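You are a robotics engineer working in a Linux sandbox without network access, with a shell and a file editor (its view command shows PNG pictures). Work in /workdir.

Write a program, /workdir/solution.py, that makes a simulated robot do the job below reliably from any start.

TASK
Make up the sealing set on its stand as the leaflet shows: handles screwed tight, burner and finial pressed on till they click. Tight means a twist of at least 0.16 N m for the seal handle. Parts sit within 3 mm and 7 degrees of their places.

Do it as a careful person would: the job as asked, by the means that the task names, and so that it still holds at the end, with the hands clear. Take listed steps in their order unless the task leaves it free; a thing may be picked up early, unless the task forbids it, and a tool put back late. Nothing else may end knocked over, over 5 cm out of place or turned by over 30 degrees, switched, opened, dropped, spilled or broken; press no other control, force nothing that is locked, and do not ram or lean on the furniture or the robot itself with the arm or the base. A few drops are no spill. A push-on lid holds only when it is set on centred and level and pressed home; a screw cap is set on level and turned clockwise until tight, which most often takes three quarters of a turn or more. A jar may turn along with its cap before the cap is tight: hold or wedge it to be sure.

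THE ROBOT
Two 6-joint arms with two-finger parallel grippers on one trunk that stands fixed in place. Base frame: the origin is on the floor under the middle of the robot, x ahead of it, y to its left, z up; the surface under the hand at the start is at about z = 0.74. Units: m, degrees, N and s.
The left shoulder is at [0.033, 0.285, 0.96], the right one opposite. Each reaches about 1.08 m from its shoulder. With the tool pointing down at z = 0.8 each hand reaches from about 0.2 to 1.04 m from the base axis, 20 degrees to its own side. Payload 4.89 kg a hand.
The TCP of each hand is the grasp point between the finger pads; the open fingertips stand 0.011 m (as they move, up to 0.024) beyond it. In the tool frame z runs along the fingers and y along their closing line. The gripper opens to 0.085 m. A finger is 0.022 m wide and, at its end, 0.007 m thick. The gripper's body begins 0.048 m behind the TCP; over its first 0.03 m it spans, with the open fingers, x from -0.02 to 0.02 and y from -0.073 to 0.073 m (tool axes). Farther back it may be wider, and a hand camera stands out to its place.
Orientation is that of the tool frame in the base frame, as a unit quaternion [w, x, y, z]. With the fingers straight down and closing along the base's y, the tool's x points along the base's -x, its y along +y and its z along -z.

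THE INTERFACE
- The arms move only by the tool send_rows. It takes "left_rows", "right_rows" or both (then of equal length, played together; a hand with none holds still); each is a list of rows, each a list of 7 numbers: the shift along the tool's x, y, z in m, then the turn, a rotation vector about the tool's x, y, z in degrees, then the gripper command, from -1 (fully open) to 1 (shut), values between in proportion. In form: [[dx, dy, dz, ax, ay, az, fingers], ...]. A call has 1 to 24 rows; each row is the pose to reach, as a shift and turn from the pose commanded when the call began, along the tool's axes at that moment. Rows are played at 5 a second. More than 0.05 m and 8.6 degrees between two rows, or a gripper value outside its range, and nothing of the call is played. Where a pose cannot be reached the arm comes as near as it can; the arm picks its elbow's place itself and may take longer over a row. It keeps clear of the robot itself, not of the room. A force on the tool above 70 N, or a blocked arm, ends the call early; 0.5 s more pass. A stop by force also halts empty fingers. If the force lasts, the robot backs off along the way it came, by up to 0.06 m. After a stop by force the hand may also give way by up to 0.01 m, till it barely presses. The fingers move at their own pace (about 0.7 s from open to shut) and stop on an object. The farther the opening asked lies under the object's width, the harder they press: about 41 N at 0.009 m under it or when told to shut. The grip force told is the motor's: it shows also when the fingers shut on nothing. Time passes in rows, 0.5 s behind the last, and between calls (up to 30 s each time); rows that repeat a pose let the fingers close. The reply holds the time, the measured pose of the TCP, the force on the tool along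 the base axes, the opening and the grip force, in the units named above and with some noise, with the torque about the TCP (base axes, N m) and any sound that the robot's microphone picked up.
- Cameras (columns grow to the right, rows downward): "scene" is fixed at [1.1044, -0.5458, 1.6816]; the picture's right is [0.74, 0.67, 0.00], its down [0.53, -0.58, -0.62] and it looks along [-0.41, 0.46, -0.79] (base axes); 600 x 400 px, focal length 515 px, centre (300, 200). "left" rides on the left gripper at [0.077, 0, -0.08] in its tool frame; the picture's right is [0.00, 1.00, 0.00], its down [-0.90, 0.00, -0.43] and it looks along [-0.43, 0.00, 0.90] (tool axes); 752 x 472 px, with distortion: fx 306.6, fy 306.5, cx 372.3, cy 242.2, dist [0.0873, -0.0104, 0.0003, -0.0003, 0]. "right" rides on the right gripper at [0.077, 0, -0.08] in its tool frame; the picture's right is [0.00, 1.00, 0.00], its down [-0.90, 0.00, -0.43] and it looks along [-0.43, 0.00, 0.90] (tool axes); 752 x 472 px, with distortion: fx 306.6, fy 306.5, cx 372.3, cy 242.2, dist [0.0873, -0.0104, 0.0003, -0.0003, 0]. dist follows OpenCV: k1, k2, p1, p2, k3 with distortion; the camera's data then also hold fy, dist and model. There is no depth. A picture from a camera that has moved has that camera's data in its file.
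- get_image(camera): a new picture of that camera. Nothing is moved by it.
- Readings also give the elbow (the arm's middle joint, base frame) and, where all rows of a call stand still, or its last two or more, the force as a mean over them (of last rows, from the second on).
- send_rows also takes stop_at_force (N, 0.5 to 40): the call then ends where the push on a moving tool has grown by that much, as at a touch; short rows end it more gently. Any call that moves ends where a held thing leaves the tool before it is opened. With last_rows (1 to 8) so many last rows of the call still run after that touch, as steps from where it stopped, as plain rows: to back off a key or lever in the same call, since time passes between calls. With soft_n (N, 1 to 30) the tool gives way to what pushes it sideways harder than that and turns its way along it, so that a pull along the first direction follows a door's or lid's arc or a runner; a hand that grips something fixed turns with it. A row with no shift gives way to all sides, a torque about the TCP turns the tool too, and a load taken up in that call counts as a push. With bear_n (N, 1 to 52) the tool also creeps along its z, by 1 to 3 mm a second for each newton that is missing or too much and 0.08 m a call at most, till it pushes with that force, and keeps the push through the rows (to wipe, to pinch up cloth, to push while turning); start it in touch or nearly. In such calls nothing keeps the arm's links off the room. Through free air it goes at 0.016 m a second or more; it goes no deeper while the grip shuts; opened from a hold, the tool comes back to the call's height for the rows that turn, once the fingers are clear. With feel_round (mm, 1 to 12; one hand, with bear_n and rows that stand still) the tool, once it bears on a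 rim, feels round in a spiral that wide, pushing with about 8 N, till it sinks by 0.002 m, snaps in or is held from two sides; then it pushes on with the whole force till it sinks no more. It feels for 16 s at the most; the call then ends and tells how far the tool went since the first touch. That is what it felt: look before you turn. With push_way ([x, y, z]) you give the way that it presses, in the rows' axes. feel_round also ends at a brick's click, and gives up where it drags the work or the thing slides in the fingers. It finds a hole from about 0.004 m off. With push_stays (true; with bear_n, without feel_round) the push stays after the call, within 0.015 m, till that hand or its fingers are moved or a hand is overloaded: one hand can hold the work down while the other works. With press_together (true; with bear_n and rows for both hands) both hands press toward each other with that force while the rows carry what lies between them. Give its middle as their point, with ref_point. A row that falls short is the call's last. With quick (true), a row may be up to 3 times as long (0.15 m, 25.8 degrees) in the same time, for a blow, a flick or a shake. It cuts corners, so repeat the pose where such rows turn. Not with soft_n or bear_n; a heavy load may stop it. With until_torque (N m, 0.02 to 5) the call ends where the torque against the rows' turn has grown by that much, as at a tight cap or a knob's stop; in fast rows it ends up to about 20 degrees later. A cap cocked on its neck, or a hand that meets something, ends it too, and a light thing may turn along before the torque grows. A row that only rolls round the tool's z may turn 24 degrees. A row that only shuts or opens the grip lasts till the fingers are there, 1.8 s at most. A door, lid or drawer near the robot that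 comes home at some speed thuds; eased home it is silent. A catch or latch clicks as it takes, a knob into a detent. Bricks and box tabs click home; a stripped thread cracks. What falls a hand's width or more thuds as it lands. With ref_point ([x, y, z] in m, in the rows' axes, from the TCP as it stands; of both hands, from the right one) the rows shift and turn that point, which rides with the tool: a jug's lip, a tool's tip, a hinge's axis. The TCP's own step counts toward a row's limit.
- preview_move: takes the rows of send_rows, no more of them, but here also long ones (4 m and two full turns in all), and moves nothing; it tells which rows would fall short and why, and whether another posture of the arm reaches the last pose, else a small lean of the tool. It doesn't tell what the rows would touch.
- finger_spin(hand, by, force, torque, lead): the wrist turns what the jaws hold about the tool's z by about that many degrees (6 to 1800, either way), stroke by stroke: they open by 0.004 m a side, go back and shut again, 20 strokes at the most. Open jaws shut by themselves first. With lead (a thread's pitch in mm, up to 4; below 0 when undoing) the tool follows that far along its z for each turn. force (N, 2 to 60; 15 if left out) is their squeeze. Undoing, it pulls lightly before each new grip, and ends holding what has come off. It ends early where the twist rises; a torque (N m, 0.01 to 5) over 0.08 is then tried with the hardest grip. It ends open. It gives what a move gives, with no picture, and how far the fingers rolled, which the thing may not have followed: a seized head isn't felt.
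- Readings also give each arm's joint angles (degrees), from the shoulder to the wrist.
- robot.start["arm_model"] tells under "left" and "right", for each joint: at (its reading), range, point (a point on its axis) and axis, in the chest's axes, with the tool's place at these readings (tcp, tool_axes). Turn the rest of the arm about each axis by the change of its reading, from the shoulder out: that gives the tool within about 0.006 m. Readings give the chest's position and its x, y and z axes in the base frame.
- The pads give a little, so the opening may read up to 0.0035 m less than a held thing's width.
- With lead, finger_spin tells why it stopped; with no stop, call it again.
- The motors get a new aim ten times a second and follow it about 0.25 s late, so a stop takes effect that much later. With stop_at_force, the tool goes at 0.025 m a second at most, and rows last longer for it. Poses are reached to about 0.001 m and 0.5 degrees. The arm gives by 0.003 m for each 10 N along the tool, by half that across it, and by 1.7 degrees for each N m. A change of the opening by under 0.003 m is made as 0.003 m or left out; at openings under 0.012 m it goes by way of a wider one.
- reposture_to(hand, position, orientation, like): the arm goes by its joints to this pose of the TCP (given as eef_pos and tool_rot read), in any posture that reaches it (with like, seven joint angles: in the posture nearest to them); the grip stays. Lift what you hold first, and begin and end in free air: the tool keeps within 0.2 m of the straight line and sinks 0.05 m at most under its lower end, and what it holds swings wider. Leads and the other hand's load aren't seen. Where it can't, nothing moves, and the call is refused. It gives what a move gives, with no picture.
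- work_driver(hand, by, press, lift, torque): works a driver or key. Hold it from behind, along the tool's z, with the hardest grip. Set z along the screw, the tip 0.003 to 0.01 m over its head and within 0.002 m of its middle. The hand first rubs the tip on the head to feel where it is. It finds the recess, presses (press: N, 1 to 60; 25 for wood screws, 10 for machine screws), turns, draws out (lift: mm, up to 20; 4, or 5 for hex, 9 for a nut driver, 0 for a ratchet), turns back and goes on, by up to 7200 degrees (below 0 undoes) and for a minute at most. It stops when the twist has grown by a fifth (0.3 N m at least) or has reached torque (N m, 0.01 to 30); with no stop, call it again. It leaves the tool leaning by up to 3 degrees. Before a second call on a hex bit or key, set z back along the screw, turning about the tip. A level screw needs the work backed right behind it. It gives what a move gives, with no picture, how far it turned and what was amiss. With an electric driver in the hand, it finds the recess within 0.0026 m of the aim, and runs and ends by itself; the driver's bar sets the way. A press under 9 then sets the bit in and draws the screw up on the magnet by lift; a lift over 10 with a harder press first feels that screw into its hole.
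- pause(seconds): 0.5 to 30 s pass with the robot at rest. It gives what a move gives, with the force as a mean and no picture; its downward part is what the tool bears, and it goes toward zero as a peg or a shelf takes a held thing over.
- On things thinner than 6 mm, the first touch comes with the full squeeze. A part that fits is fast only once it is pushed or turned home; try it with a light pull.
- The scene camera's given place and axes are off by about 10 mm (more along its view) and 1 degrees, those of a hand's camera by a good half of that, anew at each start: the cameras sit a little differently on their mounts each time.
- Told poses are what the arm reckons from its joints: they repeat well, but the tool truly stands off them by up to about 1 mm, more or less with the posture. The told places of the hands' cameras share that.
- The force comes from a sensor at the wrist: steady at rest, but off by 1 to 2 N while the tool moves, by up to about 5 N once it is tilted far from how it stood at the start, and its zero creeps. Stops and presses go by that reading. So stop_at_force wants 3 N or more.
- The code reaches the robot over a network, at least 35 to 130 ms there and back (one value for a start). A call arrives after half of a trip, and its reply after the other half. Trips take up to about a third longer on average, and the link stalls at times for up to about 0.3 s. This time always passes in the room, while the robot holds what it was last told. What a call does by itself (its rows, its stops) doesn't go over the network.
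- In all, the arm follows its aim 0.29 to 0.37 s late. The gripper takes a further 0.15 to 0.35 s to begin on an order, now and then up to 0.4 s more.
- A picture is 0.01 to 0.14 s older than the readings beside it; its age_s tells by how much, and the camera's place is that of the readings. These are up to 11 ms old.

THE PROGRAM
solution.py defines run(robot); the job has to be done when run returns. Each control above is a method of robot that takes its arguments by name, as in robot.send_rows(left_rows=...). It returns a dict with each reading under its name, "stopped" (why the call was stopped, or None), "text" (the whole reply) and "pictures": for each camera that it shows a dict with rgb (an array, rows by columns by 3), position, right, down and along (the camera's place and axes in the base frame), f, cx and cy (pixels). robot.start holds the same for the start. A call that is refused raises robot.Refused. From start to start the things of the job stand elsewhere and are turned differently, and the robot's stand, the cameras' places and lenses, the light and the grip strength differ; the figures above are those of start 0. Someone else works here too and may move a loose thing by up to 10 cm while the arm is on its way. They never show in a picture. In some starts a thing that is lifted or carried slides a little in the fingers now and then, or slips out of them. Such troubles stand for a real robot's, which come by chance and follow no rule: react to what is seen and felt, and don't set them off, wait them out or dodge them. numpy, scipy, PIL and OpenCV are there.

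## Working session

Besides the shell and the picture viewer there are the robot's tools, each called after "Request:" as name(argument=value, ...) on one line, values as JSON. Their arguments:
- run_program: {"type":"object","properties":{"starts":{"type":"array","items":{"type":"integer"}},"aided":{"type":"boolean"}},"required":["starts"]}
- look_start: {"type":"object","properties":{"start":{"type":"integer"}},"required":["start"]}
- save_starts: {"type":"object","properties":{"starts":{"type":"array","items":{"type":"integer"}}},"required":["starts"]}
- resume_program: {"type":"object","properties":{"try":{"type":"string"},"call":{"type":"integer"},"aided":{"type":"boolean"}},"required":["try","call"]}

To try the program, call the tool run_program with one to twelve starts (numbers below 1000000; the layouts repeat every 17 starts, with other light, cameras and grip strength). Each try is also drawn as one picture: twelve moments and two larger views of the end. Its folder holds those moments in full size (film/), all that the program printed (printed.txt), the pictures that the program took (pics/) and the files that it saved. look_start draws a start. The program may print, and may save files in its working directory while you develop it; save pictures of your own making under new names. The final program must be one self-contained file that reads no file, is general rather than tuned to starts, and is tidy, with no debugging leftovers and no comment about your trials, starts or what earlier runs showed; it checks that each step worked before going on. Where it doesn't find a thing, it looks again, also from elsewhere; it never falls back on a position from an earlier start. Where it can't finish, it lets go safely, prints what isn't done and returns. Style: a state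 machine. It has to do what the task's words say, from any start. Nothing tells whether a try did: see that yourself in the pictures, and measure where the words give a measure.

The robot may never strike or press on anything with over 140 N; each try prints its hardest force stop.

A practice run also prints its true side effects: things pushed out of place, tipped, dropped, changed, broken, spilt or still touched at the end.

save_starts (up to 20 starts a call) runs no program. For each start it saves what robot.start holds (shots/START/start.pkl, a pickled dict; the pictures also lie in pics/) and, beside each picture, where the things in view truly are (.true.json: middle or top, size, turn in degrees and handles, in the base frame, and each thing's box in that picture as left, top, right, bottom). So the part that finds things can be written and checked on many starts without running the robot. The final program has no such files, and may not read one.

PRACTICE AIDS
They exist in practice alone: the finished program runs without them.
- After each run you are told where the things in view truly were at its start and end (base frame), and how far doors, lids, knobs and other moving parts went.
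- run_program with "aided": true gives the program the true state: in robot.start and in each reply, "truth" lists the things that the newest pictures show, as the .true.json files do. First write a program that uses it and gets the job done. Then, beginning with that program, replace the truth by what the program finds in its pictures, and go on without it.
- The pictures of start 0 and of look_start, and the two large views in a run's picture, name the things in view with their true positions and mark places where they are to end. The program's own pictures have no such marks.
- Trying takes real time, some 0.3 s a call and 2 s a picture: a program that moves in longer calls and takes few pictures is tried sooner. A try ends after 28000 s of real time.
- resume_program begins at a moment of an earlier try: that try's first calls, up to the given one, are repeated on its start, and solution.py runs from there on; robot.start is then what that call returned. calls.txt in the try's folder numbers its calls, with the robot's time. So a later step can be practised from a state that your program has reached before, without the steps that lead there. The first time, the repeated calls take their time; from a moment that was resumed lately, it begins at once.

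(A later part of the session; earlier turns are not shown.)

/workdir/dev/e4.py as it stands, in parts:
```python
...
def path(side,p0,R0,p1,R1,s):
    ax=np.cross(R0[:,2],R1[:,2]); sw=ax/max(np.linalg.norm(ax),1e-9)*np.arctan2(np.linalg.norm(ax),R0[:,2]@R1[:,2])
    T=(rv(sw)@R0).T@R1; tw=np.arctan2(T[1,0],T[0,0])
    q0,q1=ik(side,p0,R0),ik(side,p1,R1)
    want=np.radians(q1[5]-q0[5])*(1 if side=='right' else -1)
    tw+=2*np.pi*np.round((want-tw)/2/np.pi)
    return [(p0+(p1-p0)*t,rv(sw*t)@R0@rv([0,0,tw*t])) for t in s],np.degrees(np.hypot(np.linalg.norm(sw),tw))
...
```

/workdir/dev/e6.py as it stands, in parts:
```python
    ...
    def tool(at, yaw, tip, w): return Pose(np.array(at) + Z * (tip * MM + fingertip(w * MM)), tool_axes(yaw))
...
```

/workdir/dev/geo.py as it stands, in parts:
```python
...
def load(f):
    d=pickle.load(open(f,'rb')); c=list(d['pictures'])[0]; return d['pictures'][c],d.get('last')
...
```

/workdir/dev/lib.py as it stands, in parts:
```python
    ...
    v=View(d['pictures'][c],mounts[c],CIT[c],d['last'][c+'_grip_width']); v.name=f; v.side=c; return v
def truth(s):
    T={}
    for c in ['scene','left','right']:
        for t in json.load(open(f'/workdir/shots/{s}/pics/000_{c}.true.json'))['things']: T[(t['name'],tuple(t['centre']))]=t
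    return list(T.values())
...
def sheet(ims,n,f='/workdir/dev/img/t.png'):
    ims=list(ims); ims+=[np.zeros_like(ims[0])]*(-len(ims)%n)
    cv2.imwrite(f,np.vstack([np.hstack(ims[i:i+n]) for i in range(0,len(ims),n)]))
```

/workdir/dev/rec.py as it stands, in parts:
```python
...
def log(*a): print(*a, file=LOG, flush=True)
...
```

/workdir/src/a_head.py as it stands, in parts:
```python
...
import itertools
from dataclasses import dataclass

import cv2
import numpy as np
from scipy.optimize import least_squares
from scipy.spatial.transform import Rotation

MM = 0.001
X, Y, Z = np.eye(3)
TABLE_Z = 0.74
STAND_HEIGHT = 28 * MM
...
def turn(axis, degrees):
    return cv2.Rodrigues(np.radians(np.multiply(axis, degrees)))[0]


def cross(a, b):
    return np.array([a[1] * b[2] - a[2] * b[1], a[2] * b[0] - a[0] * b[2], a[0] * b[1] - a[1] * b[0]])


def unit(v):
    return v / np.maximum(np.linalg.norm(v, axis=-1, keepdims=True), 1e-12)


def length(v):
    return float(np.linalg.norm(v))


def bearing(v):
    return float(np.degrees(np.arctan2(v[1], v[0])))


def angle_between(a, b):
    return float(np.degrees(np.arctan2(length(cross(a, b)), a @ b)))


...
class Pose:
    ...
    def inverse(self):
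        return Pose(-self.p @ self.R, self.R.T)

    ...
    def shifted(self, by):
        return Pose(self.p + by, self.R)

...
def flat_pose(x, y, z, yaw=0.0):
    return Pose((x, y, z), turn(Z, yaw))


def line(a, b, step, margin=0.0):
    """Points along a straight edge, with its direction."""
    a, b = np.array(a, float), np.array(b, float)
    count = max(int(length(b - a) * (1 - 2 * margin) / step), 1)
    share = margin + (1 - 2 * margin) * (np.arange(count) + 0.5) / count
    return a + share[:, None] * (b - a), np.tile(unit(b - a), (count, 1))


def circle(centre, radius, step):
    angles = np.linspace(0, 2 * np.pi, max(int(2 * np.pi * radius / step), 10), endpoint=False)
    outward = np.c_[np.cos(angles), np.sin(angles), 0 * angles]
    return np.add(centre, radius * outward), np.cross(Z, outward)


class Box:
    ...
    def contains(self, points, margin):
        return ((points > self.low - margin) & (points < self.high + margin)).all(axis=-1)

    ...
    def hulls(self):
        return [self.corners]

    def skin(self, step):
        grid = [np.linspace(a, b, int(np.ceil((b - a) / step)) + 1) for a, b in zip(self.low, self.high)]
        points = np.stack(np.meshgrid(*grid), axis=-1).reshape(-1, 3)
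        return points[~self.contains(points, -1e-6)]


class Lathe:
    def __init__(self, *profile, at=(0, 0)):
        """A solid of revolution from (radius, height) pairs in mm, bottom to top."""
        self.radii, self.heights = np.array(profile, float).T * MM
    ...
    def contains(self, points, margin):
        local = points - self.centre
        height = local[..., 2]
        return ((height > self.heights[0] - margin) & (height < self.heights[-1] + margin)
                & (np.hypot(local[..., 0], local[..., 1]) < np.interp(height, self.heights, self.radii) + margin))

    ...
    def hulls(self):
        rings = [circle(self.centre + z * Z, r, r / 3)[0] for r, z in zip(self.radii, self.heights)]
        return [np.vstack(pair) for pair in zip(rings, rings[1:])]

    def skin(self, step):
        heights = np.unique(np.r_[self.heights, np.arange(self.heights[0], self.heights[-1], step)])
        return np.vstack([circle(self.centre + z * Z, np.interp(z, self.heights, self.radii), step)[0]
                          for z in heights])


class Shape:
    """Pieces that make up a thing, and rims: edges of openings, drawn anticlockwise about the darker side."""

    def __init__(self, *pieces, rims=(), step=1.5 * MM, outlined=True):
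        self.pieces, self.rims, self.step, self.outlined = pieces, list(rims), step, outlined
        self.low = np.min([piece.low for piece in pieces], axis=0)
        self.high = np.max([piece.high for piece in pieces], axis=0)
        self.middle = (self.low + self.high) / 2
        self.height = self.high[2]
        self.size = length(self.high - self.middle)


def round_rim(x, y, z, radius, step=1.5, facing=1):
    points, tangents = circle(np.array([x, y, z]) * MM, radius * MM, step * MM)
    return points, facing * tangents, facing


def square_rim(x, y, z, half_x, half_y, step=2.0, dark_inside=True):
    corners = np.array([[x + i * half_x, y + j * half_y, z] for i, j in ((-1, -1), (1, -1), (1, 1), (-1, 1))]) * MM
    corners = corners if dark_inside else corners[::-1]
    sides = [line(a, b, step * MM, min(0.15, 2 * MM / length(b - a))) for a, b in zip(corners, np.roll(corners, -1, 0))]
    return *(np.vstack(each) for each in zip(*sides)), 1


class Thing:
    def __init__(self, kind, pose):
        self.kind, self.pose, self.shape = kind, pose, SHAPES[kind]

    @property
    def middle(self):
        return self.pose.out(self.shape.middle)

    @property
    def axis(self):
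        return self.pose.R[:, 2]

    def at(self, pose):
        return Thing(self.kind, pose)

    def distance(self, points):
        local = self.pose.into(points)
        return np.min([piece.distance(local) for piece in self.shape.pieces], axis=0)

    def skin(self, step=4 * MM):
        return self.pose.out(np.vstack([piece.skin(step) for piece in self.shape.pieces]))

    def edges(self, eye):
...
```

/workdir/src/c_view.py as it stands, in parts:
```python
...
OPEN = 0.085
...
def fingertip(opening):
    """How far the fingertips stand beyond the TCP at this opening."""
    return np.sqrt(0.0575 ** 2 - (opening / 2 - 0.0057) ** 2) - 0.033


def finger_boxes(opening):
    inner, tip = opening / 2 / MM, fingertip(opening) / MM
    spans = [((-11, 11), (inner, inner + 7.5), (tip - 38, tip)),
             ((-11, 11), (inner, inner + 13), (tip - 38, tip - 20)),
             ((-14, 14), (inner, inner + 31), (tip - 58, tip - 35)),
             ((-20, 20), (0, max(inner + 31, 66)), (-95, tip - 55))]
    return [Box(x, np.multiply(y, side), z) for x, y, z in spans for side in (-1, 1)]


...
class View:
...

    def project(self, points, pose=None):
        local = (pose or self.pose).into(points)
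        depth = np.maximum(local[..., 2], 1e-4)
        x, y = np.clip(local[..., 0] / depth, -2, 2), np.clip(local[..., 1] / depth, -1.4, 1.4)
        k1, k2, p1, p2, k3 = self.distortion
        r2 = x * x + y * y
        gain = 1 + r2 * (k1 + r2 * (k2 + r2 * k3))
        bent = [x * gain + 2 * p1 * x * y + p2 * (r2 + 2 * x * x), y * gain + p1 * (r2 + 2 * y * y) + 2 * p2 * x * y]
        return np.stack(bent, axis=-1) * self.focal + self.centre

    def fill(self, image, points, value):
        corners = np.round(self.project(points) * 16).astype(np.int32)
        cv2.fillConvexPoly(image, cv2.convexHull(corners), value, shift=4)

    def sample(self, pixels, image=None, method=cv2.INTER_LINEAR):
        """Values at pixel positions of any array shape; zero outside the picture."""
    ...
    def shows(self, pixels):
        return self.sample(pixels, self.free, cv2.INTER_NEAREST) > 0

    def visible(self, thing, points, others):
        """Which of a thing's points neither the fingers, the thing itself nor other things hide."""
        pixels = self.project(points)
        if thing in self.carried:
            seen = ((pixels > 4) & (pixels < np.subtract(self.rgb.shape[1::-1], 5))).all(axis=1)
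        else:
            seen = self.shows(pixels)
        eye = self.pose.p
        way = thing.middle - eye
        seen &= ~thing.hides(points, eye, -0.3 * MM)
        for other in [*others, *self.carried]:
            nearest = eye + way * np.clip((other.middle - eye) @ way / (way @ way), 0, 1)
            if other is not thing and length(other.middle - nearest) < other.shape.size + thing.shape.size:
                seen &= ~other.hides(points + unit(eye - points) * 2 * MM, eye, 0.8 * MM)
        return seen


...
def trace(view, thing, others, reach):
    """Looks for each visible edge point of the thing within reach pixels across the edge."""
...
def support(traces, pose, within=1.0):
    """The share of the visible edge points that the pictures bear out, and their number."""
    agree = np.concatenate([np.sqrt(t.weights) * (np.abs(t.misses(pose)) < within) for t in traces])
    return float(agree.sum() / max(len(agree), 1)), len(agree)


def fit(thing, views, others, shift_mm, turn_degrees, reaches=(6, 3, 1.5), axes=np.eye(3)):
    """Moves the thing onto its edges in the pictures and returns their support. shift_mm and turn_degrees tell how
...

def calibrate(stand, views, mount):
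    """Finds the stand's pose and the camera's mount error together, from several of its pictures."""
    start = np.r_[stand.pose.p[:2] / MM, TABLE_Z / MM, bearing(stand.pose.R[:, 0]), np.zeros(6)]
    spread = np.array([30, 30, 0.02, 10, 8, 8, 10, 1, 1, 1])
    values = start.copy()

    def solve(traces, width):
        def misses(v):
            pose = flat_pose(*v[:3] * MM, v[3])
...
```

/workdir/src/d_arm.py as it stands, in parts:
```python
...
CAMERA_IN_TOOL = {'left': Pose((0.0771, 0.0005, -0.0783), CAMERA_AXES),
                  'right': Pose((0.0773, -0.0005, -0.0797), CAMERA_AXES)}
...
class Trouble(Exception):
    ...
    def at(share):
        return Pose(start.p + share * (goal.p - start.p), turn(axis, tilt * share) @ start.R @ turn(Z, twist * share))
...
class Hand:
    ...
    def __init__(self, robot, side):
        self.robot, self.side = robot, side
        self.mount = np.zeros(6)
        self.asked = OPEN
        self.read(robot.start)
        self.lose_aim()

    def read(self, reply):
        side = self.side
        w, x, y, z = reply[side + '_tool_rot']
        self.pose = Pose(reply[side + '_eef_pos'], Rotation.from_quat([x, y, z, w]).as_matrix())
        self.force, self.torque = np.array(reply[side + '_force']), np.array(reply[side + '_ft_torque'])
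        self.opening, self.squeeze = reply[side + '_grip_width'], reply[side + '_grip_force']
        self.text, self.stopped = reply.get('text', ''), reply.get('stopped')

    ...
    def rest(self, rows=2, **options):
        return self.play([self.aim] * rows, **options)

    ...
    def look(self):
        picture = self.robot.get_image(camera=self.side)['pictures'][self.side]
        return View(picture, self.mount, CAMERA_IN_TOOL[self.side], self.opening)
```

View /workdir/dev/img/t.png

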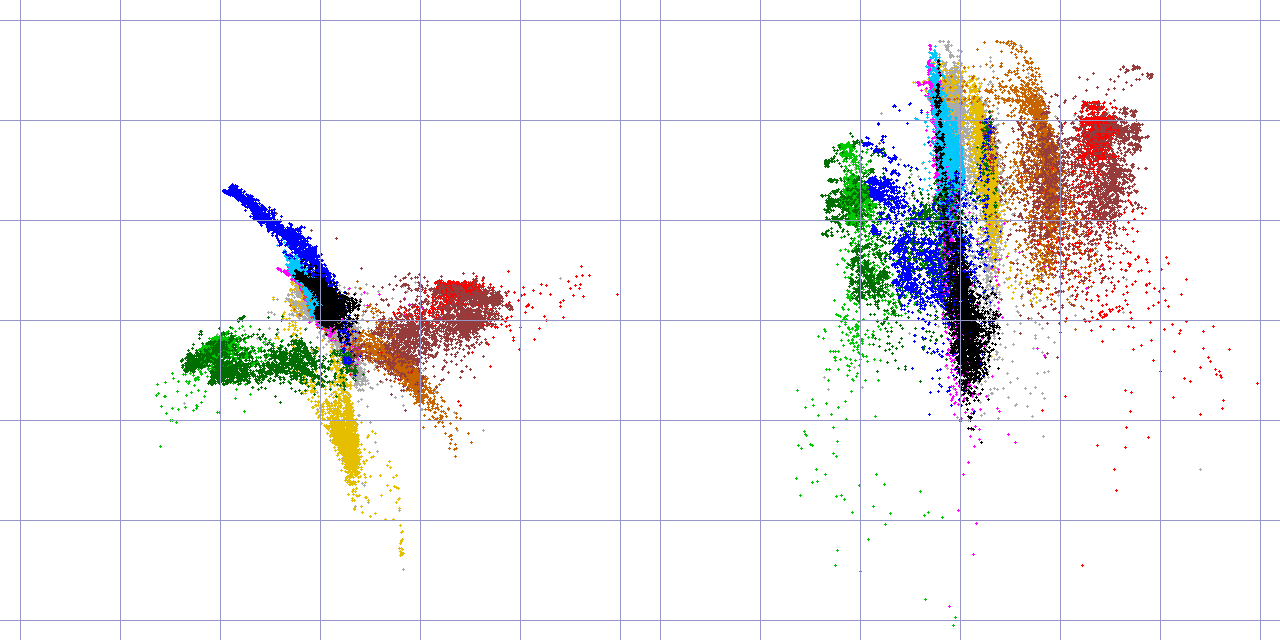

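```bash
cd /workdir; python - <<'E'
s=open('src/a_head.py').read()
s=s.replace('''from dataclasses import dataclass

import cv2
import numpy as np
from scipy.optimize import least_squares
''','''from dataclasses import dataclass
from functools import cache, cached_property

import cv2
import numpy as np
from scipy.optimize import least_squares
from scipy.spatial import cKDTree
''')
s=s.replace('''    def skin(self, step):
        grid = [np.linspace(a, b, int(np.ceil((b - a) / step)) + 1) for a, b in zip(self.low, self.high)]
        points = np.stack(np.meshgrid(*grid), axis=-1).reshape(-1, 3)
        return points[~self.contains(points, -1e-6)]
''','''    def skin(self, step):
        """Points on the surface, closer together along the edges than on the faces."""
        found = []
        for gap, faces in ((step, 2), (3 * step, 1)):
            grid = [np.linspace(a, b, int(np.ceil((b - a) / gap)) + 1) for a, b in zip(self.low, self.high)]
            points = np.stack(np.meshgrid(*grid), axis=-1).reshape(-1, 3)
            found.append(points[((points == self.low) | (points == self.high)).sum(axis=1) >= faces])
        return np.vstack(found)
''')
s=s.replace('''        return np.vstack([circle(self.centre + z * Z, np.interp(z, self.heights, self.radii), step)[0]
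                          for z in heights])
''','''        rings = [(np.interp(z, self.heights, self.radii), z) for z in heights]
        rings += [(r, self.heights[end]) for end in (0, -1) for r in np.arange(step, self.radii[end], 2 * step)]
        return np.vstack([circle(self.centre + z * Z, r, step)[0] for r, z in rings])
''')
a=s.index("class Shape:"); b=s.index("def round_rim")
s=s[:a]+'''class Shape:
    """Pieces that make up a thing, and rims: edges drawn anticlockwise about their darker side."""

    def __init__(self, *pieces, rims=(), step=1.5 * MM, outlined=True):
        self.pieces, self.rims, self.step, self.outlined = pieces, list(rims), step, outlined
        self.low = np.min([piece.low for piece in pieces], axis=0)
        self.high = np.max([piece.high for piece in pieces], axis=0)
        self.middle = (self.low + self.high) / 2
        self.height = self.high[2]
        self.size = length(self.high - self.middle)
        self.skin = np.vstack([piece.skin(2.5 * MM) for piece in pieces])


class Part(Shape):
    """A loose part of the set, standing on z = 0. grips are the stretches of its axis where it can be held, as
    (from, to, width, cost); tilts are the angles at which it can come to rest."""

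    def __init__(self, material, *pieces, grips, tilts=(0, 90), square=False, reversible=False, **look):
        super().__init__(*pieces, **look)
        self.material, self.grips, self.tilts = material, grips, tilts
        self.square, self.reversible = square, reversible


'''+s[b:]
s=s.replace('''    def skin(self, step=4 * MM):
        return self.pose.out(np.vstack([piece.skin(step) for piece in self.shape.pieces]))
''','''    @property
    def skin(self):
        return self.pose.out(self.shape.skin)

    @property
    def tilt(self):
        return angle_between(self.axis, Z)
''')
s=s.replace('''        self.kind, self.pose, self.shape = kind, pose, SHAPES[kind]
''','''        self.kind, self.pose, self.shape = kind, pose, SHAPES[kind]
        self.views = []
''')
a=s.index("def square_rim"); b=s.index("class Thing:")
s=s[:a]+'''def square_rim(x, y, z, half_x, half_y, step=2.0, dark_inside=True):
    corners = np.array([[x + i * half_x, y + j * half_y, z] for i, j in ((-1, -1), (1, -1), (1, 1), (-1, 1))]) * MM
    corners = corners if dark_inside else corners[::-1]
    sides = [line(a, b, step * MM, min(0.15, 2 * MM / length(b - a))) for a, b in zip(corners, np.roll(corners, -1, 0))]
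    return *(np.vstack(each) for each in zip(*sides)), 1


def bore(radius, z=0):
    """The rim of a bore in a part's underside (z = 0) or top."""
    return round_rim(0, 0, z, radius, 1, facing=1 if z else -1)


'''+s[b:]
open('src/a_head.py','w').write(s)
E
cat > src/b_shapes.py <<'E'


# ---------------------------------------------------------------- the things (mm)

SOCKETS = [(-98, 45), (-36, 45), (26, 45)]
WELL = (94, 43)
BATON_HOLES = [(-100, -50), (-58, -50), (-16, -50), (26, -50)]
SPINDLE = (88, -42)
RACK = ((-96.5, -67.5), (-85, 85))
LEAFLET_LEAN = 30


def tray(half_x, half_y, *fittings):
    walls = [Box((-half_x, half_x), (side * half_y, side * (half_y - 4.5)), (5, 17)) for side in (-1, 1)]
    walls += [Box((side * half_x, side * (half_x - 4.5)), (-half_y, half_y), (5, 17)) for side in (-1, 1)]
    return Shape(*walls, *fittings, outlined=False, rims=[square_rim(0, 0, 17, half_x - 4, half_y - 4, 5)])


def spool(colour, width):
    return Part(colour, Lathe((21.3, 0), (21.3, 17)), rims=[bore(4.2), bore(4.2, 17)],
                grips=[(0, 17, width, 0)], reversible=True)


def baton(colour):
    return Part(colour, Box((-5.9, 5.9), (-5.9, 5.9), (0, 90)), step=2 * MM,
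                grips=[(35, 90, 12, 0)], square=True, reversible=True)


SHAPES = {
    'stand': Shape(Box((-130, 130), (-85, 85), (0, 28)), Lathe((3.5, 28), (3.5, 74), at=SPINDLE), outlined=False,
                   rims=[square_rim(0, 0, 28, 130, 85, 6, dark_inside=False), round_rim(*WELL, 28, 22.6, 2.5),
                         *(square_rim(x, y, 28, 13.5, 13.5, 2.5) for x, y in SOCKETS),
                         *(square_rim(x, y, 28, 6.6, 6.6) for x, y in BATON_HOLES)]),
    'lamp tray': tray(119, 104, Box(*RACK, (5, 19))),
    'seal tray': tray(109, 99, *(Lathe((3, 5), (3, 17), at=(-68, y)) for y in (-60, 0, 60))),
    'leaflet': Shape(Box((-213, 213), (0, 300), (-3, 0)), outlined=False,
                     rims=[square_rim(0, 150, 0, 213, 150, 8, dark_inside=False)]),
    'die': Part('brass', Box((-12.7, 12.7), (-12.7, 12.7), (0, 26)), Lathe((3.8, 26), (3.8, 48), (3.2, 49)),
                grips=[(0, 26, 26, 0), (27, 48, 7.6, 4)], square=True),
    'ferrule': Part('steel', Lathe((10.45, 0), (10.45, 12)), rims=[bore(4.2), bore(4.2, 12)],
                    grips=[(0, 12, 21, 0)], reversible=True),
    'handle': Part('dark wood', Lathe((10, 0), (9.9, 16.5), (7.3, 26.6), (13.45, 39.6), (13.5, 61.5), (6.9, 68)),
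                   grips=[(40, 61, 27.7, 0), (0, 16, 20, 3)], tilts=(0, 86, 180)),
    'lamp': Part('copper', Lathe((21.5, 0), (21.5, 33.4), (7.4, 40), (7.4, 48.5)),
                 grips=[(0, 33, 43.7, 0), (40, 48.5, 15, 3)]),
    'burner': Part('brass', Lathe((12.5, 0), (12.5, 14.2), (5.8, 14.3), (5.8, 21.7), (2.3, 23.7), (2.3, 28.4)),
                   rims=[bore(7.6)], grips=[(0, 14, 26, 0), (14.5, 22, 12, 1)], tilts=(0, 90, 125)),
    'snuffer': Part('steel', Lathe((9.3, 0), (9.3, 21.6), (5.6, 24.7), (1, 26)), rims=[bore(6.6)],
                    grips=[(0, 21.5, 18.8, 0)], tilts=(0, 90, 180)),
    'green spool': spool('green', 41),
    'red spool': spool('red', 39.5),
    'finial': Part('brass', Lathe((8.7, 0), (8.7, 15.5), (5.2, 17.3), (1, 18)), rims=[bore(3.8)],
                   grips=[(0, 15, 17.6, 0)], tilts=(0, 90, 180)),
    'red baton': baton('red'),
    'green baton': baton('green'),
    'blue baton': baton('blue'),
}


@dataclass
class Step:
    """A part's place on the stand: its axis, and the height of its underside where it first meets the opening or pin
    (entry), where it comes to rest when set on, and where it is home. on is the step of the part that carries it."""
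    name: str
    kind: str
    place: tuple
    entry: float
    rest: float
    home: float
    on: 'Step' = None
    part: 'Thing' = None


def leaflet_steps():
    dies = [Step(f'die {k}', 'die', place, 28, 14, 14) for k, place in enumerate(SOCKETS, 1)]
    ferrules = [Step(f'ferrule {k}', 'ferrule', die.place, 63, 40, 40, die) for k, die in enumerate(dies, 1)]
    handles = [Step(f'handle {k}', 'handle', die.place, 63, 59.5, 52, die) for k, die in enumerate(dies, 1)]
    lamp = Step('lamp', 'lamp', WELL, 28, 14, 14)
    burner = Step('burner', 'burner', WELL, 63, 56, 54, lamp)
    colours = ('red', 'red', 'green', 'blue')
    return [*dies, *ferrules, *handles, lamp, burner, Step('snuffer', 'snuffer', WELL, 82, 68, 68, burner),
            Step('green spool', 'green spool', SPINDLE, 74, 28, 28),
            Step('red spool', 'red spool', SPINDLE, 74, 45, 45),
            Step('finial', 'finial', SPINDLE, 74, 66, 64.5),
            *(Step(f'baton {k} ({colour})', f'{colour} baton', place, 28, 14, 14)
              for k, (colour, place) in enumerate(zip(colours, BATON_HOLES), 1))]
E
python - <<'E'
s=open('/workdir/src/c_view.py').read()
a=s.index("def finger_boxes"); b=s.index("    def project(self")
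s=s[:a]+'''class Gripper:
    """The hand at one opening, as convex prisms: a span along x and an outline in (y, distance behind the TCP)."""

    def __init__(self, opening):
        pad, tip = opening / 2 / MM, -fingertip(opening) / MM
        elbow, top = max(pad + 34, 68), 72 + opening / MM / 4
        fingers = [(11, [(pad, tip), (pad + 7.3, tip), (pad + 7.3, tip + 38), (pad, tip + 38)]),
                   (11.5, [(pad + 7, tip + 6), (pad + 13.5, tip + 6), (pad + 34, tip + 45), (pad + 7, tip + 45)]),
                   (14, [(pad + 1, tip + 38), (pad + 31, tip + 38), (pad + 35, tip + 47), (elbow, top),
                         (pad + 1, top)]),
                   (20, [(pad + 1, tip + 60), (pad + 22, tip + 60), (45, 90), (10, 90)])]
        prisms = [((-x, x), np.multiply(outline, (side, 1))[::side]) for x, outline in fingers for side in (-1, 1)]
        self.finger_count = len(prisms)
        blocks = [((-21, 21), 30, 47, 80), ((-41, 41), 45, 94, 130), ((-58, -20), 18, 80, 127),
                  ((-30, 30), elbow + 4, top - 4, 100), ((30, 103), 21, 80, 130)]
        prisms += [(x, np.array([(-y, near), (y, near), (y, far), (-y, far)])) for x, y, near, far in blocks]
        planes, self.hulls = [], []
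        for (left, right), outline in prisms:
            normals = unit(np.roll(outline, -1, 0) - outline)[:, ::-1] * [1, -1]
            planes.append([(-1, 0, 0, left), (1, 0, 0, -right),
                           *((0, n[0], -n[1], -n @ corner) for n, corner in zip(normals, outline))])
            self.hulls.append(np.array([(x, y, -behind) for x in (left, right) for y, behind in outline]) * MM)
        self.planes = (np.vstack(planes) * [1, 1, 1, MM]).astype(np.float32)
        self.firsts = np.cumsum([0] + [len(each) for each in planes[:-1]])
        self.corners = np.vstack(self.hulls)

    def distance(self, points):
        """The least distance of any of the points (tool frame) from the hand."""
        if not len(points):
            return np.inf
        beyond = self.planes[:, :3] @ points.T.astype(np.float32) + self.planes[:, 3:]
        return float(min(part.max(axis=0).min() for part in np.split(beyond, self.firsts[1:])))


@cache
def gripper_at(half_millimetres):
    return Gripper(half_millimetres * MM / 2)


def gripper(opening):
    return gripper_at(round(2 * opening / MM))


# ---------------------------------------------------------------- pictures

class Camera:
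    """What a camera's pictures share: its error of place (mm) and turn (degrees), and the stand's colour in them."""

    def __init__(self, in_tool=None):
        self.in_tool, self.mount, self.wood = in_tool, np.zeros(6), np.array([220.0, 188, 138])


class View:
    def __init__(self, picture, camera, opening=OPEN):
        self.image, self.camera, self.opening = picture['rgb'], camera, opening
        axes = np.c_[picture['right'], picture['down'], picture['along']]
        self.told = Pose(picture['position'], Rotation.from_matrix(axes).as_matrix())
        self.focal = np.array([picture['f'], picture.get('fy', picture['f'])])
        self.centre = np.array([picture['cx'], picture['cy']]) - 0.5
        self.distortion = picture.get('dist', np.zeros(5))
        self.tool = None if camera.in_tool is None else self.told @ camera.in_tool.inverse()
        self.carried = []
        self.update()

    def mounted(self, mount):
        return self.told @ Pose(mount[:3] * MM, turn(mount[3:], 1))

    def update(self):
        """Takes over the camera's present mount error, and masks the hand."""
        self.pose = self.mounted(self.camera.mount)
        self.free = np.ones(self.image.shape[:2], np.uint8)
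        if self.tool is not None:
            hand = gripper(self.opening)
            for hull in hand.hulls[:hand.finger_count + 1]:
                self.fill(self.free, self.tool.out(hull), 0)
        self.free = cv2.erode(self.free, np.ones((9, 9), np.uint8), borderValue=0)

    @cached_property
    def rgb(self):
        return self.image.astype(np.float32)

    @cached_property
    def materials(self):
        """For each material, where the picture has its colour. Colours are taken relative to the stand's wood."""
        smooth = cv2.GaussianBlur(self.rgb, (0, 0), 0.8) + 10
        red, green, blue = np.log(smooth / (self.camera.wood + 10)).transpose(2, 0, 1).astype(np.float32)
        warm, cool = red - green, blue - green
        contrast = cv2.morphologyEx(green, cv2.MORPH_GRADIENT, np.ones((11, 11), np.uint8))
        masks = {'red': (warm > 0.35) & (cool > -0.3 * warm),
                 'copper': (warm > 0.27) & (cool < -0.25 * warm) & (cool > -1.5 * warm),
                 'brass': (cool < -0.36) & (warm < 0.28) & (warm > -0.15),
                 'green': (warm < -0.2) & (cool < 0.05),
                 'blue': (cool > 0.27) & (red < -0.4),
                 'dark wood': (red < -0.7) & (np.abs(warm) < 0.2) & (np.abs(cool - 0.07) < 0.2),
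                 'steel': (warm < 0.04) & (np.abs(cool - 0.21) < 0.15) & (contrast > 0.22)}
        return {name: mask.astype(np.uint8) * 255 for name, mask in masks.items()}

    @cached_property
    def grain(self):
        """The direction of the edge at each pixel as a doubled angle, of length 1 where the edge is clear."""
        light = np.log(cv2.GaussianBlur(self.rgb, (0, 0), 1.0) + 40)
        gx, gy = (cv2.Sobel(light, cv2.CV_32F, *way, scale=1 / 8) for way in ((1, 0), (0, 1)))
        doubled = np.dstack([(gx * gx - gy * gy).mean(axis=2), (2 * gx * gy).mean(axis=2)])
        return doubled / ((gx * gx + gy * gy).mean(axis=2, keepdims=True) + 0.015 ** 2) * self.free[..., None]

'''+s[b:]
s=s.replace("self.rgb.shape[1::-1]","self.image.shape[1::-1]")
a=s.index("def calibrate(")
s=s[:a]+'''def calibrate(stand, views):
    """Finds the stand's pose and a camera's mount error together, from several of its pictures."""
    camera = views[0].camera
    start = np.r_[stand.pose.p[:2] / MM, TABLE_Z / MM, bearing(stand.pose.R[:, 0]), np.zeros(6)]
    spread = np.array([30, 30, 0.02, 10, 8, 8, 10, 1, 1, 1])
    traces = []
    for view in views:
        single = stand.at(stand.pose)
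        match(single, view, 30 * MM, 6)
        share, count = fit(single, [view], [], (20, 20, 20), (1.5, 1.5, 5), (8, 5, 3, 2))
        if share > 0.6 and count > 100:
            traces.append(trace(view, single, [], 2))
    if len(traces) < 3:
        return False

    def misses(values, width):
        pose = flat_pose(*values[:3] * MM, values[3])
        return np.concatenate([t.misses(pose, t.view.mounted(values[4:])) * t.weights for t in traces]
                              + [(values - start) / spread * width])

    best = start
    for width, reach in ((1.0, 2.5), (0.3, 1.5), (0.3, 1.5)):
        best = least_squares(misses, best, args=(width,), loss='soft_l1', f_scale=width, x_scale=spread).x
        camera.mount, stand.pose = best[4:], flat_pose(*best[:3] * MM, best[3])
        for view in views:
            view.update()
        traces = [trace(view, stand, [], reach) for view in views]
    bare = stand.pose.out(np.array(list(itertools.product(range(-120, 60, 10), (-20, -5, 10), [28]))) * MM)
    colours = [view.sample(pixels[view.shows(pixels)]) for view in views for pixels in [view.project(bare)]]
    camera.wood = np.median(np.vstack(colours), axis=0)
    return support(traces, stand.pose, 0.6)[0] > 0.6


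@cache
def pattern(kind, cell):
    """How bright the stand or a tray is in blue light, seen from above, and the height of that pattern."""
    half_x, half_y = SHAPES[kind].high[:2] / MM
    x, y = np.meshgrid(*(np.arange(-count, count + 1) * cell / MM
                         for count in np.round((np.array([half_x, half_y]) + 8) * MM / cell)))
    inset = np.minimum(half_x - np.abs(x), half_y - np.abs(y))
    light = np.where(inset > 0, 1, 0.55)
    if kind == 'stand':
        for holes, half in ((SOCKETS, 13.5), (BATON_HOLES, 6.6)):
            for hole_x, hole_y in holes:
                light[(np.abs(x - hole_x) < half) & (np.abs(y - hole_y) < half)] = 0
        light[np.hypot(x - WELL[0], y - WELL[1]) < 22.6] = 0.1
        return light.astype(np.float32), STAND_HEIGHT
    light[(inset > 0) & (inset < 8)] = 0.1
    if kind == 'lamp tray':
        light[(x > RACK[0][0]) & (x < RACK[0][1]) & (np.abs(y) < RACK[1][1])] = 0.2
    return light.astype(np.float32), 14 * MM


def match(thing, view, within, degrees, cell=3 * MM):
    """Moves the stand or a tray to where its pattern best matches the picture, near its present pose. Returns how
    well it does."""
    template, height = pattern(thing.kind, cell)
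    rows, columns = template.shape
    margin = int(within / cell)
    half = int(np.hypot(rows, columns) / 2 + 1.42 * margin) + 2
    grid = np.stack(np.meshgrid(*[np.arange(-half, half + 1) * cell] * 2, [height]), axis=-1)[:, :, 0]
    pixels = view.project(thing.pose.out(grid))
    shown = view.shows(pixels)
    if not shown.any():
        return 0.0
    light = np.log(view.sample(pixels, cv2.GaussianBlur(view.rgb[..., 2], (0, 0), 0.8)) + 30)
    light[~shown] = np.percentile(light[shown], 70)
    size = np.array([columns, rows]) + 2 * margin
    best = (-1.0, thing.pose)
    for yaw in np.arange(-degrees, degrees + 0.1, 3):
        R = turn(Z, yaw)
        warp = np.c_[R[:2, :2], half - R[:2, :2] @ (size - 1) / 2]
        turned = cv2.warpAffine(light, warp, size, flags=cv2.INTER_LINEAR | cv2.WARP_INVERSE_MAP)
        _, score, _, spot = cv2.minMaxLoc(cv2.matchTemplate(turned, template, cv2.TM_CCOEFF_NORMED))
        if score > best[0]:
            best = score, thing.pose @ Pose(R @ np.r_[np.subtract(spot, margin) * cell, 0], R)
    thing.pose = best[1]
    return best[0]


def match_leaflet(leaflet, views, within, degrees):
    """Moves the leaflet to where the pictures are brightest just inside its border and darkest just outside."""
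    inside, outside = (square_rim(0, 150, 0, 213 + gap, 150 + gap, 25)[0] for gap in (-7, 7))
    count = min(len(inside), len(outside))
    shifts = grid_of(np.zeros(3), within, 6 * MM)[:, None]
    best = (-np.inf, leaflet.pose)
    for yaw in np.arange(-degrees, degrees + 0.1, 2):
        pose = leaflet.pose.turned(turn(Z, yaw), leaflet.pose.p)
        score = 0
        for view in views:
            light = np.log(cv2.GaussianBlur(view.rgb[..., 2], (0, 0), 1.5) + 30)
            pixels = [view.project(pose.out(border[:count]) + shifts) for border in (inside, outside)]
            step = np.clip(view.sample(pixels[0], light) - view.sample(pixels[1], light), -0.25, 0.25)
            score = score + (step * view.shows(pixels[0]) * view.shows(pixels[1])).sum(axis=1)
        if score.max() > best[0]:
            best = score.max(), pose.shifted(shifts[score.argmax(), 0])
    leaflet.pose = best[1]
'''
s=s.replace('''    inside, outside = (square_rim(0, 150, 0, 213 + gap, 150 + gap, 25)[0] for gap in (-7, 7))
    count = min(len(inside), len(outside))
''','''    points, tangents, _ = (each[::3] if k < 2 else each for k, each in enumerate(leaflet.shape.rims[0]))
    inside, outside = (points + gap * MM * np.cross(Z, tangents) for gap in (-7, 7))
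''').replace("border[:count]","border")
s=s.replace("points, tangents, _ = (each[::3] if k < 2 else each for k, each in enumerate(leaflet.shape.rims[0]))","points, tangents = (each[::3] for each in leaflet.shape.rims[0][:2])")
open('/workdir/src/c_view.py','w').write(s)
s=open('/workdir/src/a_head.py').read()
s=s.replace('''def line(a, b''','''def grid_of(centre, radius, step):
    """Points of a level grid within a circle."""
    count = int(radius / step)
    points = np.stack(np.meshgrid(*[np.arange(-count, count + 1) * step] * 2, [0]), axis=-1).reshape(-1, 3)
    return centre + points[np.linalg.norm(points, axis=1) <= radius]


def line(a, b''')
open('/workdir/src/a_head.py','w').write(s)
s=open('/workdir/src/d_arm.py').read()
s=s.replace("self.mount = np.zeros(6)","self.camera = Camera(CAMERA_IN_TOOL[side])").replace("View(picture, self.mount, CAMERA_IN_TOOL[self.side], self.opening)","View(picture, self.camera, self.opening)")
open('/workdir/src/d_arm.py','w').write(s)
s=open('/workdir/dev/lib.py').read()
a=s.index("CIT="); b=s.index("def truth")
s=s[:a]+'''def cameras(c=None):
    C={'scene':Camera(),'left':Camera(CAMERA_IN_TOOL['left']),'right':Camera(CAMERA_IN_TOOL['right'])}
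    for k in (c or {}): C[k].mount,C[k].wood=c[k]
    return C
def loadview(f,C):
    d=pickle.load(open(f,'rb')); c=list(d['pictures'])[0]
    v=View(d['pictures'][c],C[c],d['last'].get(c+'_grip_width',OPEN)); v.name=f; v.side=c; v.last=d['last']; return v
'''+s[b:]
open('/workdir/dev/lib.py','w').write(s)
E
cat > dev/t_cal.py <<'E'
import sys; sys.path.insert(0,'/workdir/dev')
from lib import *
out={}; ims=[]
for s in (0,1,2,4,5,6,8,9,11,12,14,16):
    st=pickle.load(open(f'runs/007_start{s}/start.pkl','rb')); tr=truth(s)[0]; C=cameras()
    t0=time.time(); V0=[View(st['pictures'][c],C[c]) for c in C]
    def best(kind,pose,within,deg,views,cell=5*MM):
        r=[(match(t,v,within,deg,cell),t) for v in views for t in [Thing(kind,pose)]]
        return max(r,key=lambda a:a[0])[1],[round(a,2) for a,_ in r]
    S,q=best('stand',flat_pose(.75,.05,TABLE_Z),.36,180,V0)
    T0=[best(k,flat_pose(*S.pose.p+[-.04,m*.28,0]),.16,30,V0,4*MM) for k,m in (('lamp tray',1),('seal tray',-1))]
    V={side:[loadview(f'runs/007_start{s}/{side[0].upper()}{i}.pkl',C) for i in range(7)] for side in ('left','right')}
    ok=[calibrate(S,V[side][3:]) for side in V]
    T=[]
    for (t0_,q0),side in zip(T0,V):
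        t,q1=best(t0_.kind,t0_.pose,.06,9,V[side][:3],3*MM); f=fit(t,V[side][:3],[],(4,4,0),(0,0,2),(4,2.5,1.5)); T.append(t)
        q+=[q0,q1,round(f[0],2),(t0_.pose.p-t.pose.p)[:2]*1000]
    Lf=Thing('leaflet',T[1].pose@Pose((-.16,0,0),turn(Z,90)@turn(X,90-LEAFLET_LEAN)))
    sc=loadview(f'runs/007_start{s}/S.pkl',C); s2=S.at(S.pose); match(s2,sc,.06,6); fit(s2,[sc],[],(15,15,15),(1,1,1),(4,3,2,1.5)); sc.pose=S.pose@s2.pose.inverse()@sc.pose
    vs=[sc]+V['right'][:3]; match_leaflet(Lf,vs,.12,10); f=fit(Lf,vs,[],(6,6,0),(0,0,2),(5,3,2))
    rel=T[1].pose.inverse()@Lf.pose
    print(s,ok,q,'leaf',round(f[0],2),rel.p[:2]*1000,round(bearing(rel.R[:,0]),1),'trays',[(t.pose.p-S.pose.p)[:2]*1000 for t in T],[round(bearing(t.pose.R[:,0])) for t in T],'%.1fs'%(time.time()-t0))
    out[s]=({k:(C[k].mount,C[k].wood) for k in V},{t.kind:(t.pose.p,t.pose.R) for t in [S,Lf,*T]})
    g=np.stack(np.meshgrid(np.arange(-225,225,.75),np.arange(315,-15,-.75),[0]),-1)[:,:,0]*MM
    ims.append(sc.sample(sc.project(Lf.pose.out(g)),method=cv2.INTER_CUBIC)[:,:,::-1].clip(0,255).astype(np.uint8)[190:])
pickle.dump(out,open('dev/cal2.pkl','wb')); sheet(ims,3)
E
python dev/t_cal.py
```

```text
0 [True, True] [0.78, 0.59, 0.55, [0.41, 0.42, 0.24], [0.39, 0.38, 0.33], 0.4, array([-12.21,  -2.27]), [0.38, 0.34, 0.37], [0.46, 0.41, 0.42], 0.38, array([-15.68,  10.18])] leaf 0.58 [-148.86  -66.07] 87.1 trays [array([-35.04, 276.12]), array([ -40.55, -258.79])] [-6, -3] 1.0s
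1 [True, True] [0.77, 0.72, 0.78, [0.48, 0.56, 0.18], [0.48, 0.46, 0.46], 0.55, array([ 0.01, -2.72]), [0.45, 0.41, 0.5], [0.44, 0.44, 0.47], 0.58, array([-6.16, -8.79])] leaf 0.59 [-165.59   21.03] 88.2 trays [array([-22.18, 259.41]), array([  -0.01, -270.52])] [1, 1] 0.8s
2 [True, True] [0.77, 0.72, 0.78, [0.42, 0.37, 0.39], [0.34, 0.3, 0.33], 0.12, array([-11.68,   5.27]), [0.36, 0.36, 0.33], [0.52, 0.53, 0.49], 0.08, array([-40.64,  -0.88])] leaf 0.18 [-154.33  -91.32] 96.9 trays [array([ 70.62, 271.1 ]), array([ 144.97, -335.14])] [18, -13] 0.8s
4 [True, True] [0.82, 0.76, 0.77, [0.45, 0.44, 0.26], [0.48, 0.44, 0.45], 0.32, array([  8.88, -10.98]), [0.38, 0.34, 0.44], [0.46, 0.41, 0.42], 0.49, array([-2.69,  0.76])] leaf 0.51 [-129.88  -45.65] 87.5 trays [array([ 36.82, 270.46]), array([ -48.52, -249.09])] [-9, -10] 0.8s
5 [True, True] [0.76, 0.6, 0.63, [0.48, 0.55, 0.34], [0.43, 0.54, 0.48], 0.54, array([-11.5 ,  50.89]), [0.39, 0.32, 0.32], [0.43, 0.41, 0.42], 0.76, array([  5.28, -21.03])] leaf 0.57 [-160.64   -6.01] 88.3 trays [array([-94.  , 277.92]), array([  11.25, -245.56])] [11, 11] 0.8s
6 [True, True] [0.73, 0.79, 0.72, [0.6, 0.52, 0.23], [0.05, 0.44, 0.22], 0.03, array([ 52.69, -55.98]), [0.42, 0.34, 0.48], [0.41, 0.39, 0.39], 0.37, array([-4.31, -0.24])] leaf 0.52 [-148.02  -56.45] 87.5 trays [array([-223.81,  479.12]), array([ -58.02, -262.65])] [-10, -11] 0.8s
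8 [True, True] [0.76, 0.64, 0.65, [0.55, 0.51, 0.34], [0.27, 0.43, 0.4], 0.1, array([ 11.81, -33.41]), [0.43, 0.4, 0.46], [0.46, 0.47, 0.45], 0.48, array([-4.92,  2.98])] leaf 0.7 [-148.4   -25.58] 97.2 trays [array([-146.95,  294.42]), array([   2.19, -270.64])] [18, 15] 0.8s
9 [True, True] [0.74, 0.63, 0.48, [0.38, 0.51, 0.37], [0.23, 0.46, 0.39], 0.38, array([-1.67,  2.6 ]), [0.37, 0.34, 0.42], [0.42, 0.38, 0.3], 0.45, array([-6.83,  3.58])] leaf 0.48 [-130.14  -72.32] 90.5 trays [array([-102.27,  291.11]), array([  -2.09, -230.52])] [10, 11] 0.9s
11 [True, True] [0.79, 0.58, 0.73, [0.51, 0.52, 0.31], [0.52, 0.53, 0.45], 0.39, array([-13.5 ,   6.41]), [0.3, 0.28, 0.35], [0.4, 0.36, 0.27], 0.51, array([0.11, 2.77])] leaf 0.68 [-151.4   -44.83] 93.4 trays [array([-62.64, 273.3 ]), array([ -56.25, -255.06])] [0, 0] 0.8s
12 [True, True] [0.74, 0.75, 0.78, [0.47, 0.56, 0.37], [0.53, 0.52, 0.48], 0.29, array([-1.25,  1.58]), [0.32, 0.38, 0.32], [0.33, 0.32, 0.27], 0.08, array([-50.96,  50.72])] leaf 0.17 [-106.45   34.62] 89.7 trays [array([ 19.14, 260.64]), array([ 155.85, -325.19])] [-6, -13] 0.8s
14 [True, True] [0.67, 0.66, 0.56, [0.47, 0.45, 0.33], [0.49, 0.48, 0.47], 0.39, array([-19.16,   8.43]), [0.42, 0.29, 0.33], [0.44, 0.41, 0.46], 0.44, array([-9.99, 14.44])] leaf 0.56 [-156.39   23.5 ] 88.7 trays [array([-10.05, 272.02]), array([   0.77, -269.98])] [1, 0] 0.8s
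16 [True, True] [0.72, 0.55, 0.74, [0.54, 0.68, 0.24], [0.63, 0.66, 0.64], 0.35, array([ 3.18, 11.27]), [0.49, 0.49, 0.52], [0.53, 0.52, 0.6], 0.37, array([-16.42,  -5.05])] leaf 0.34 [-171.3   -30.04] 89.4 trays [array([-80.85, 249.15]), array([  50.55, -262.59])] [13, 12] 0.8s
```

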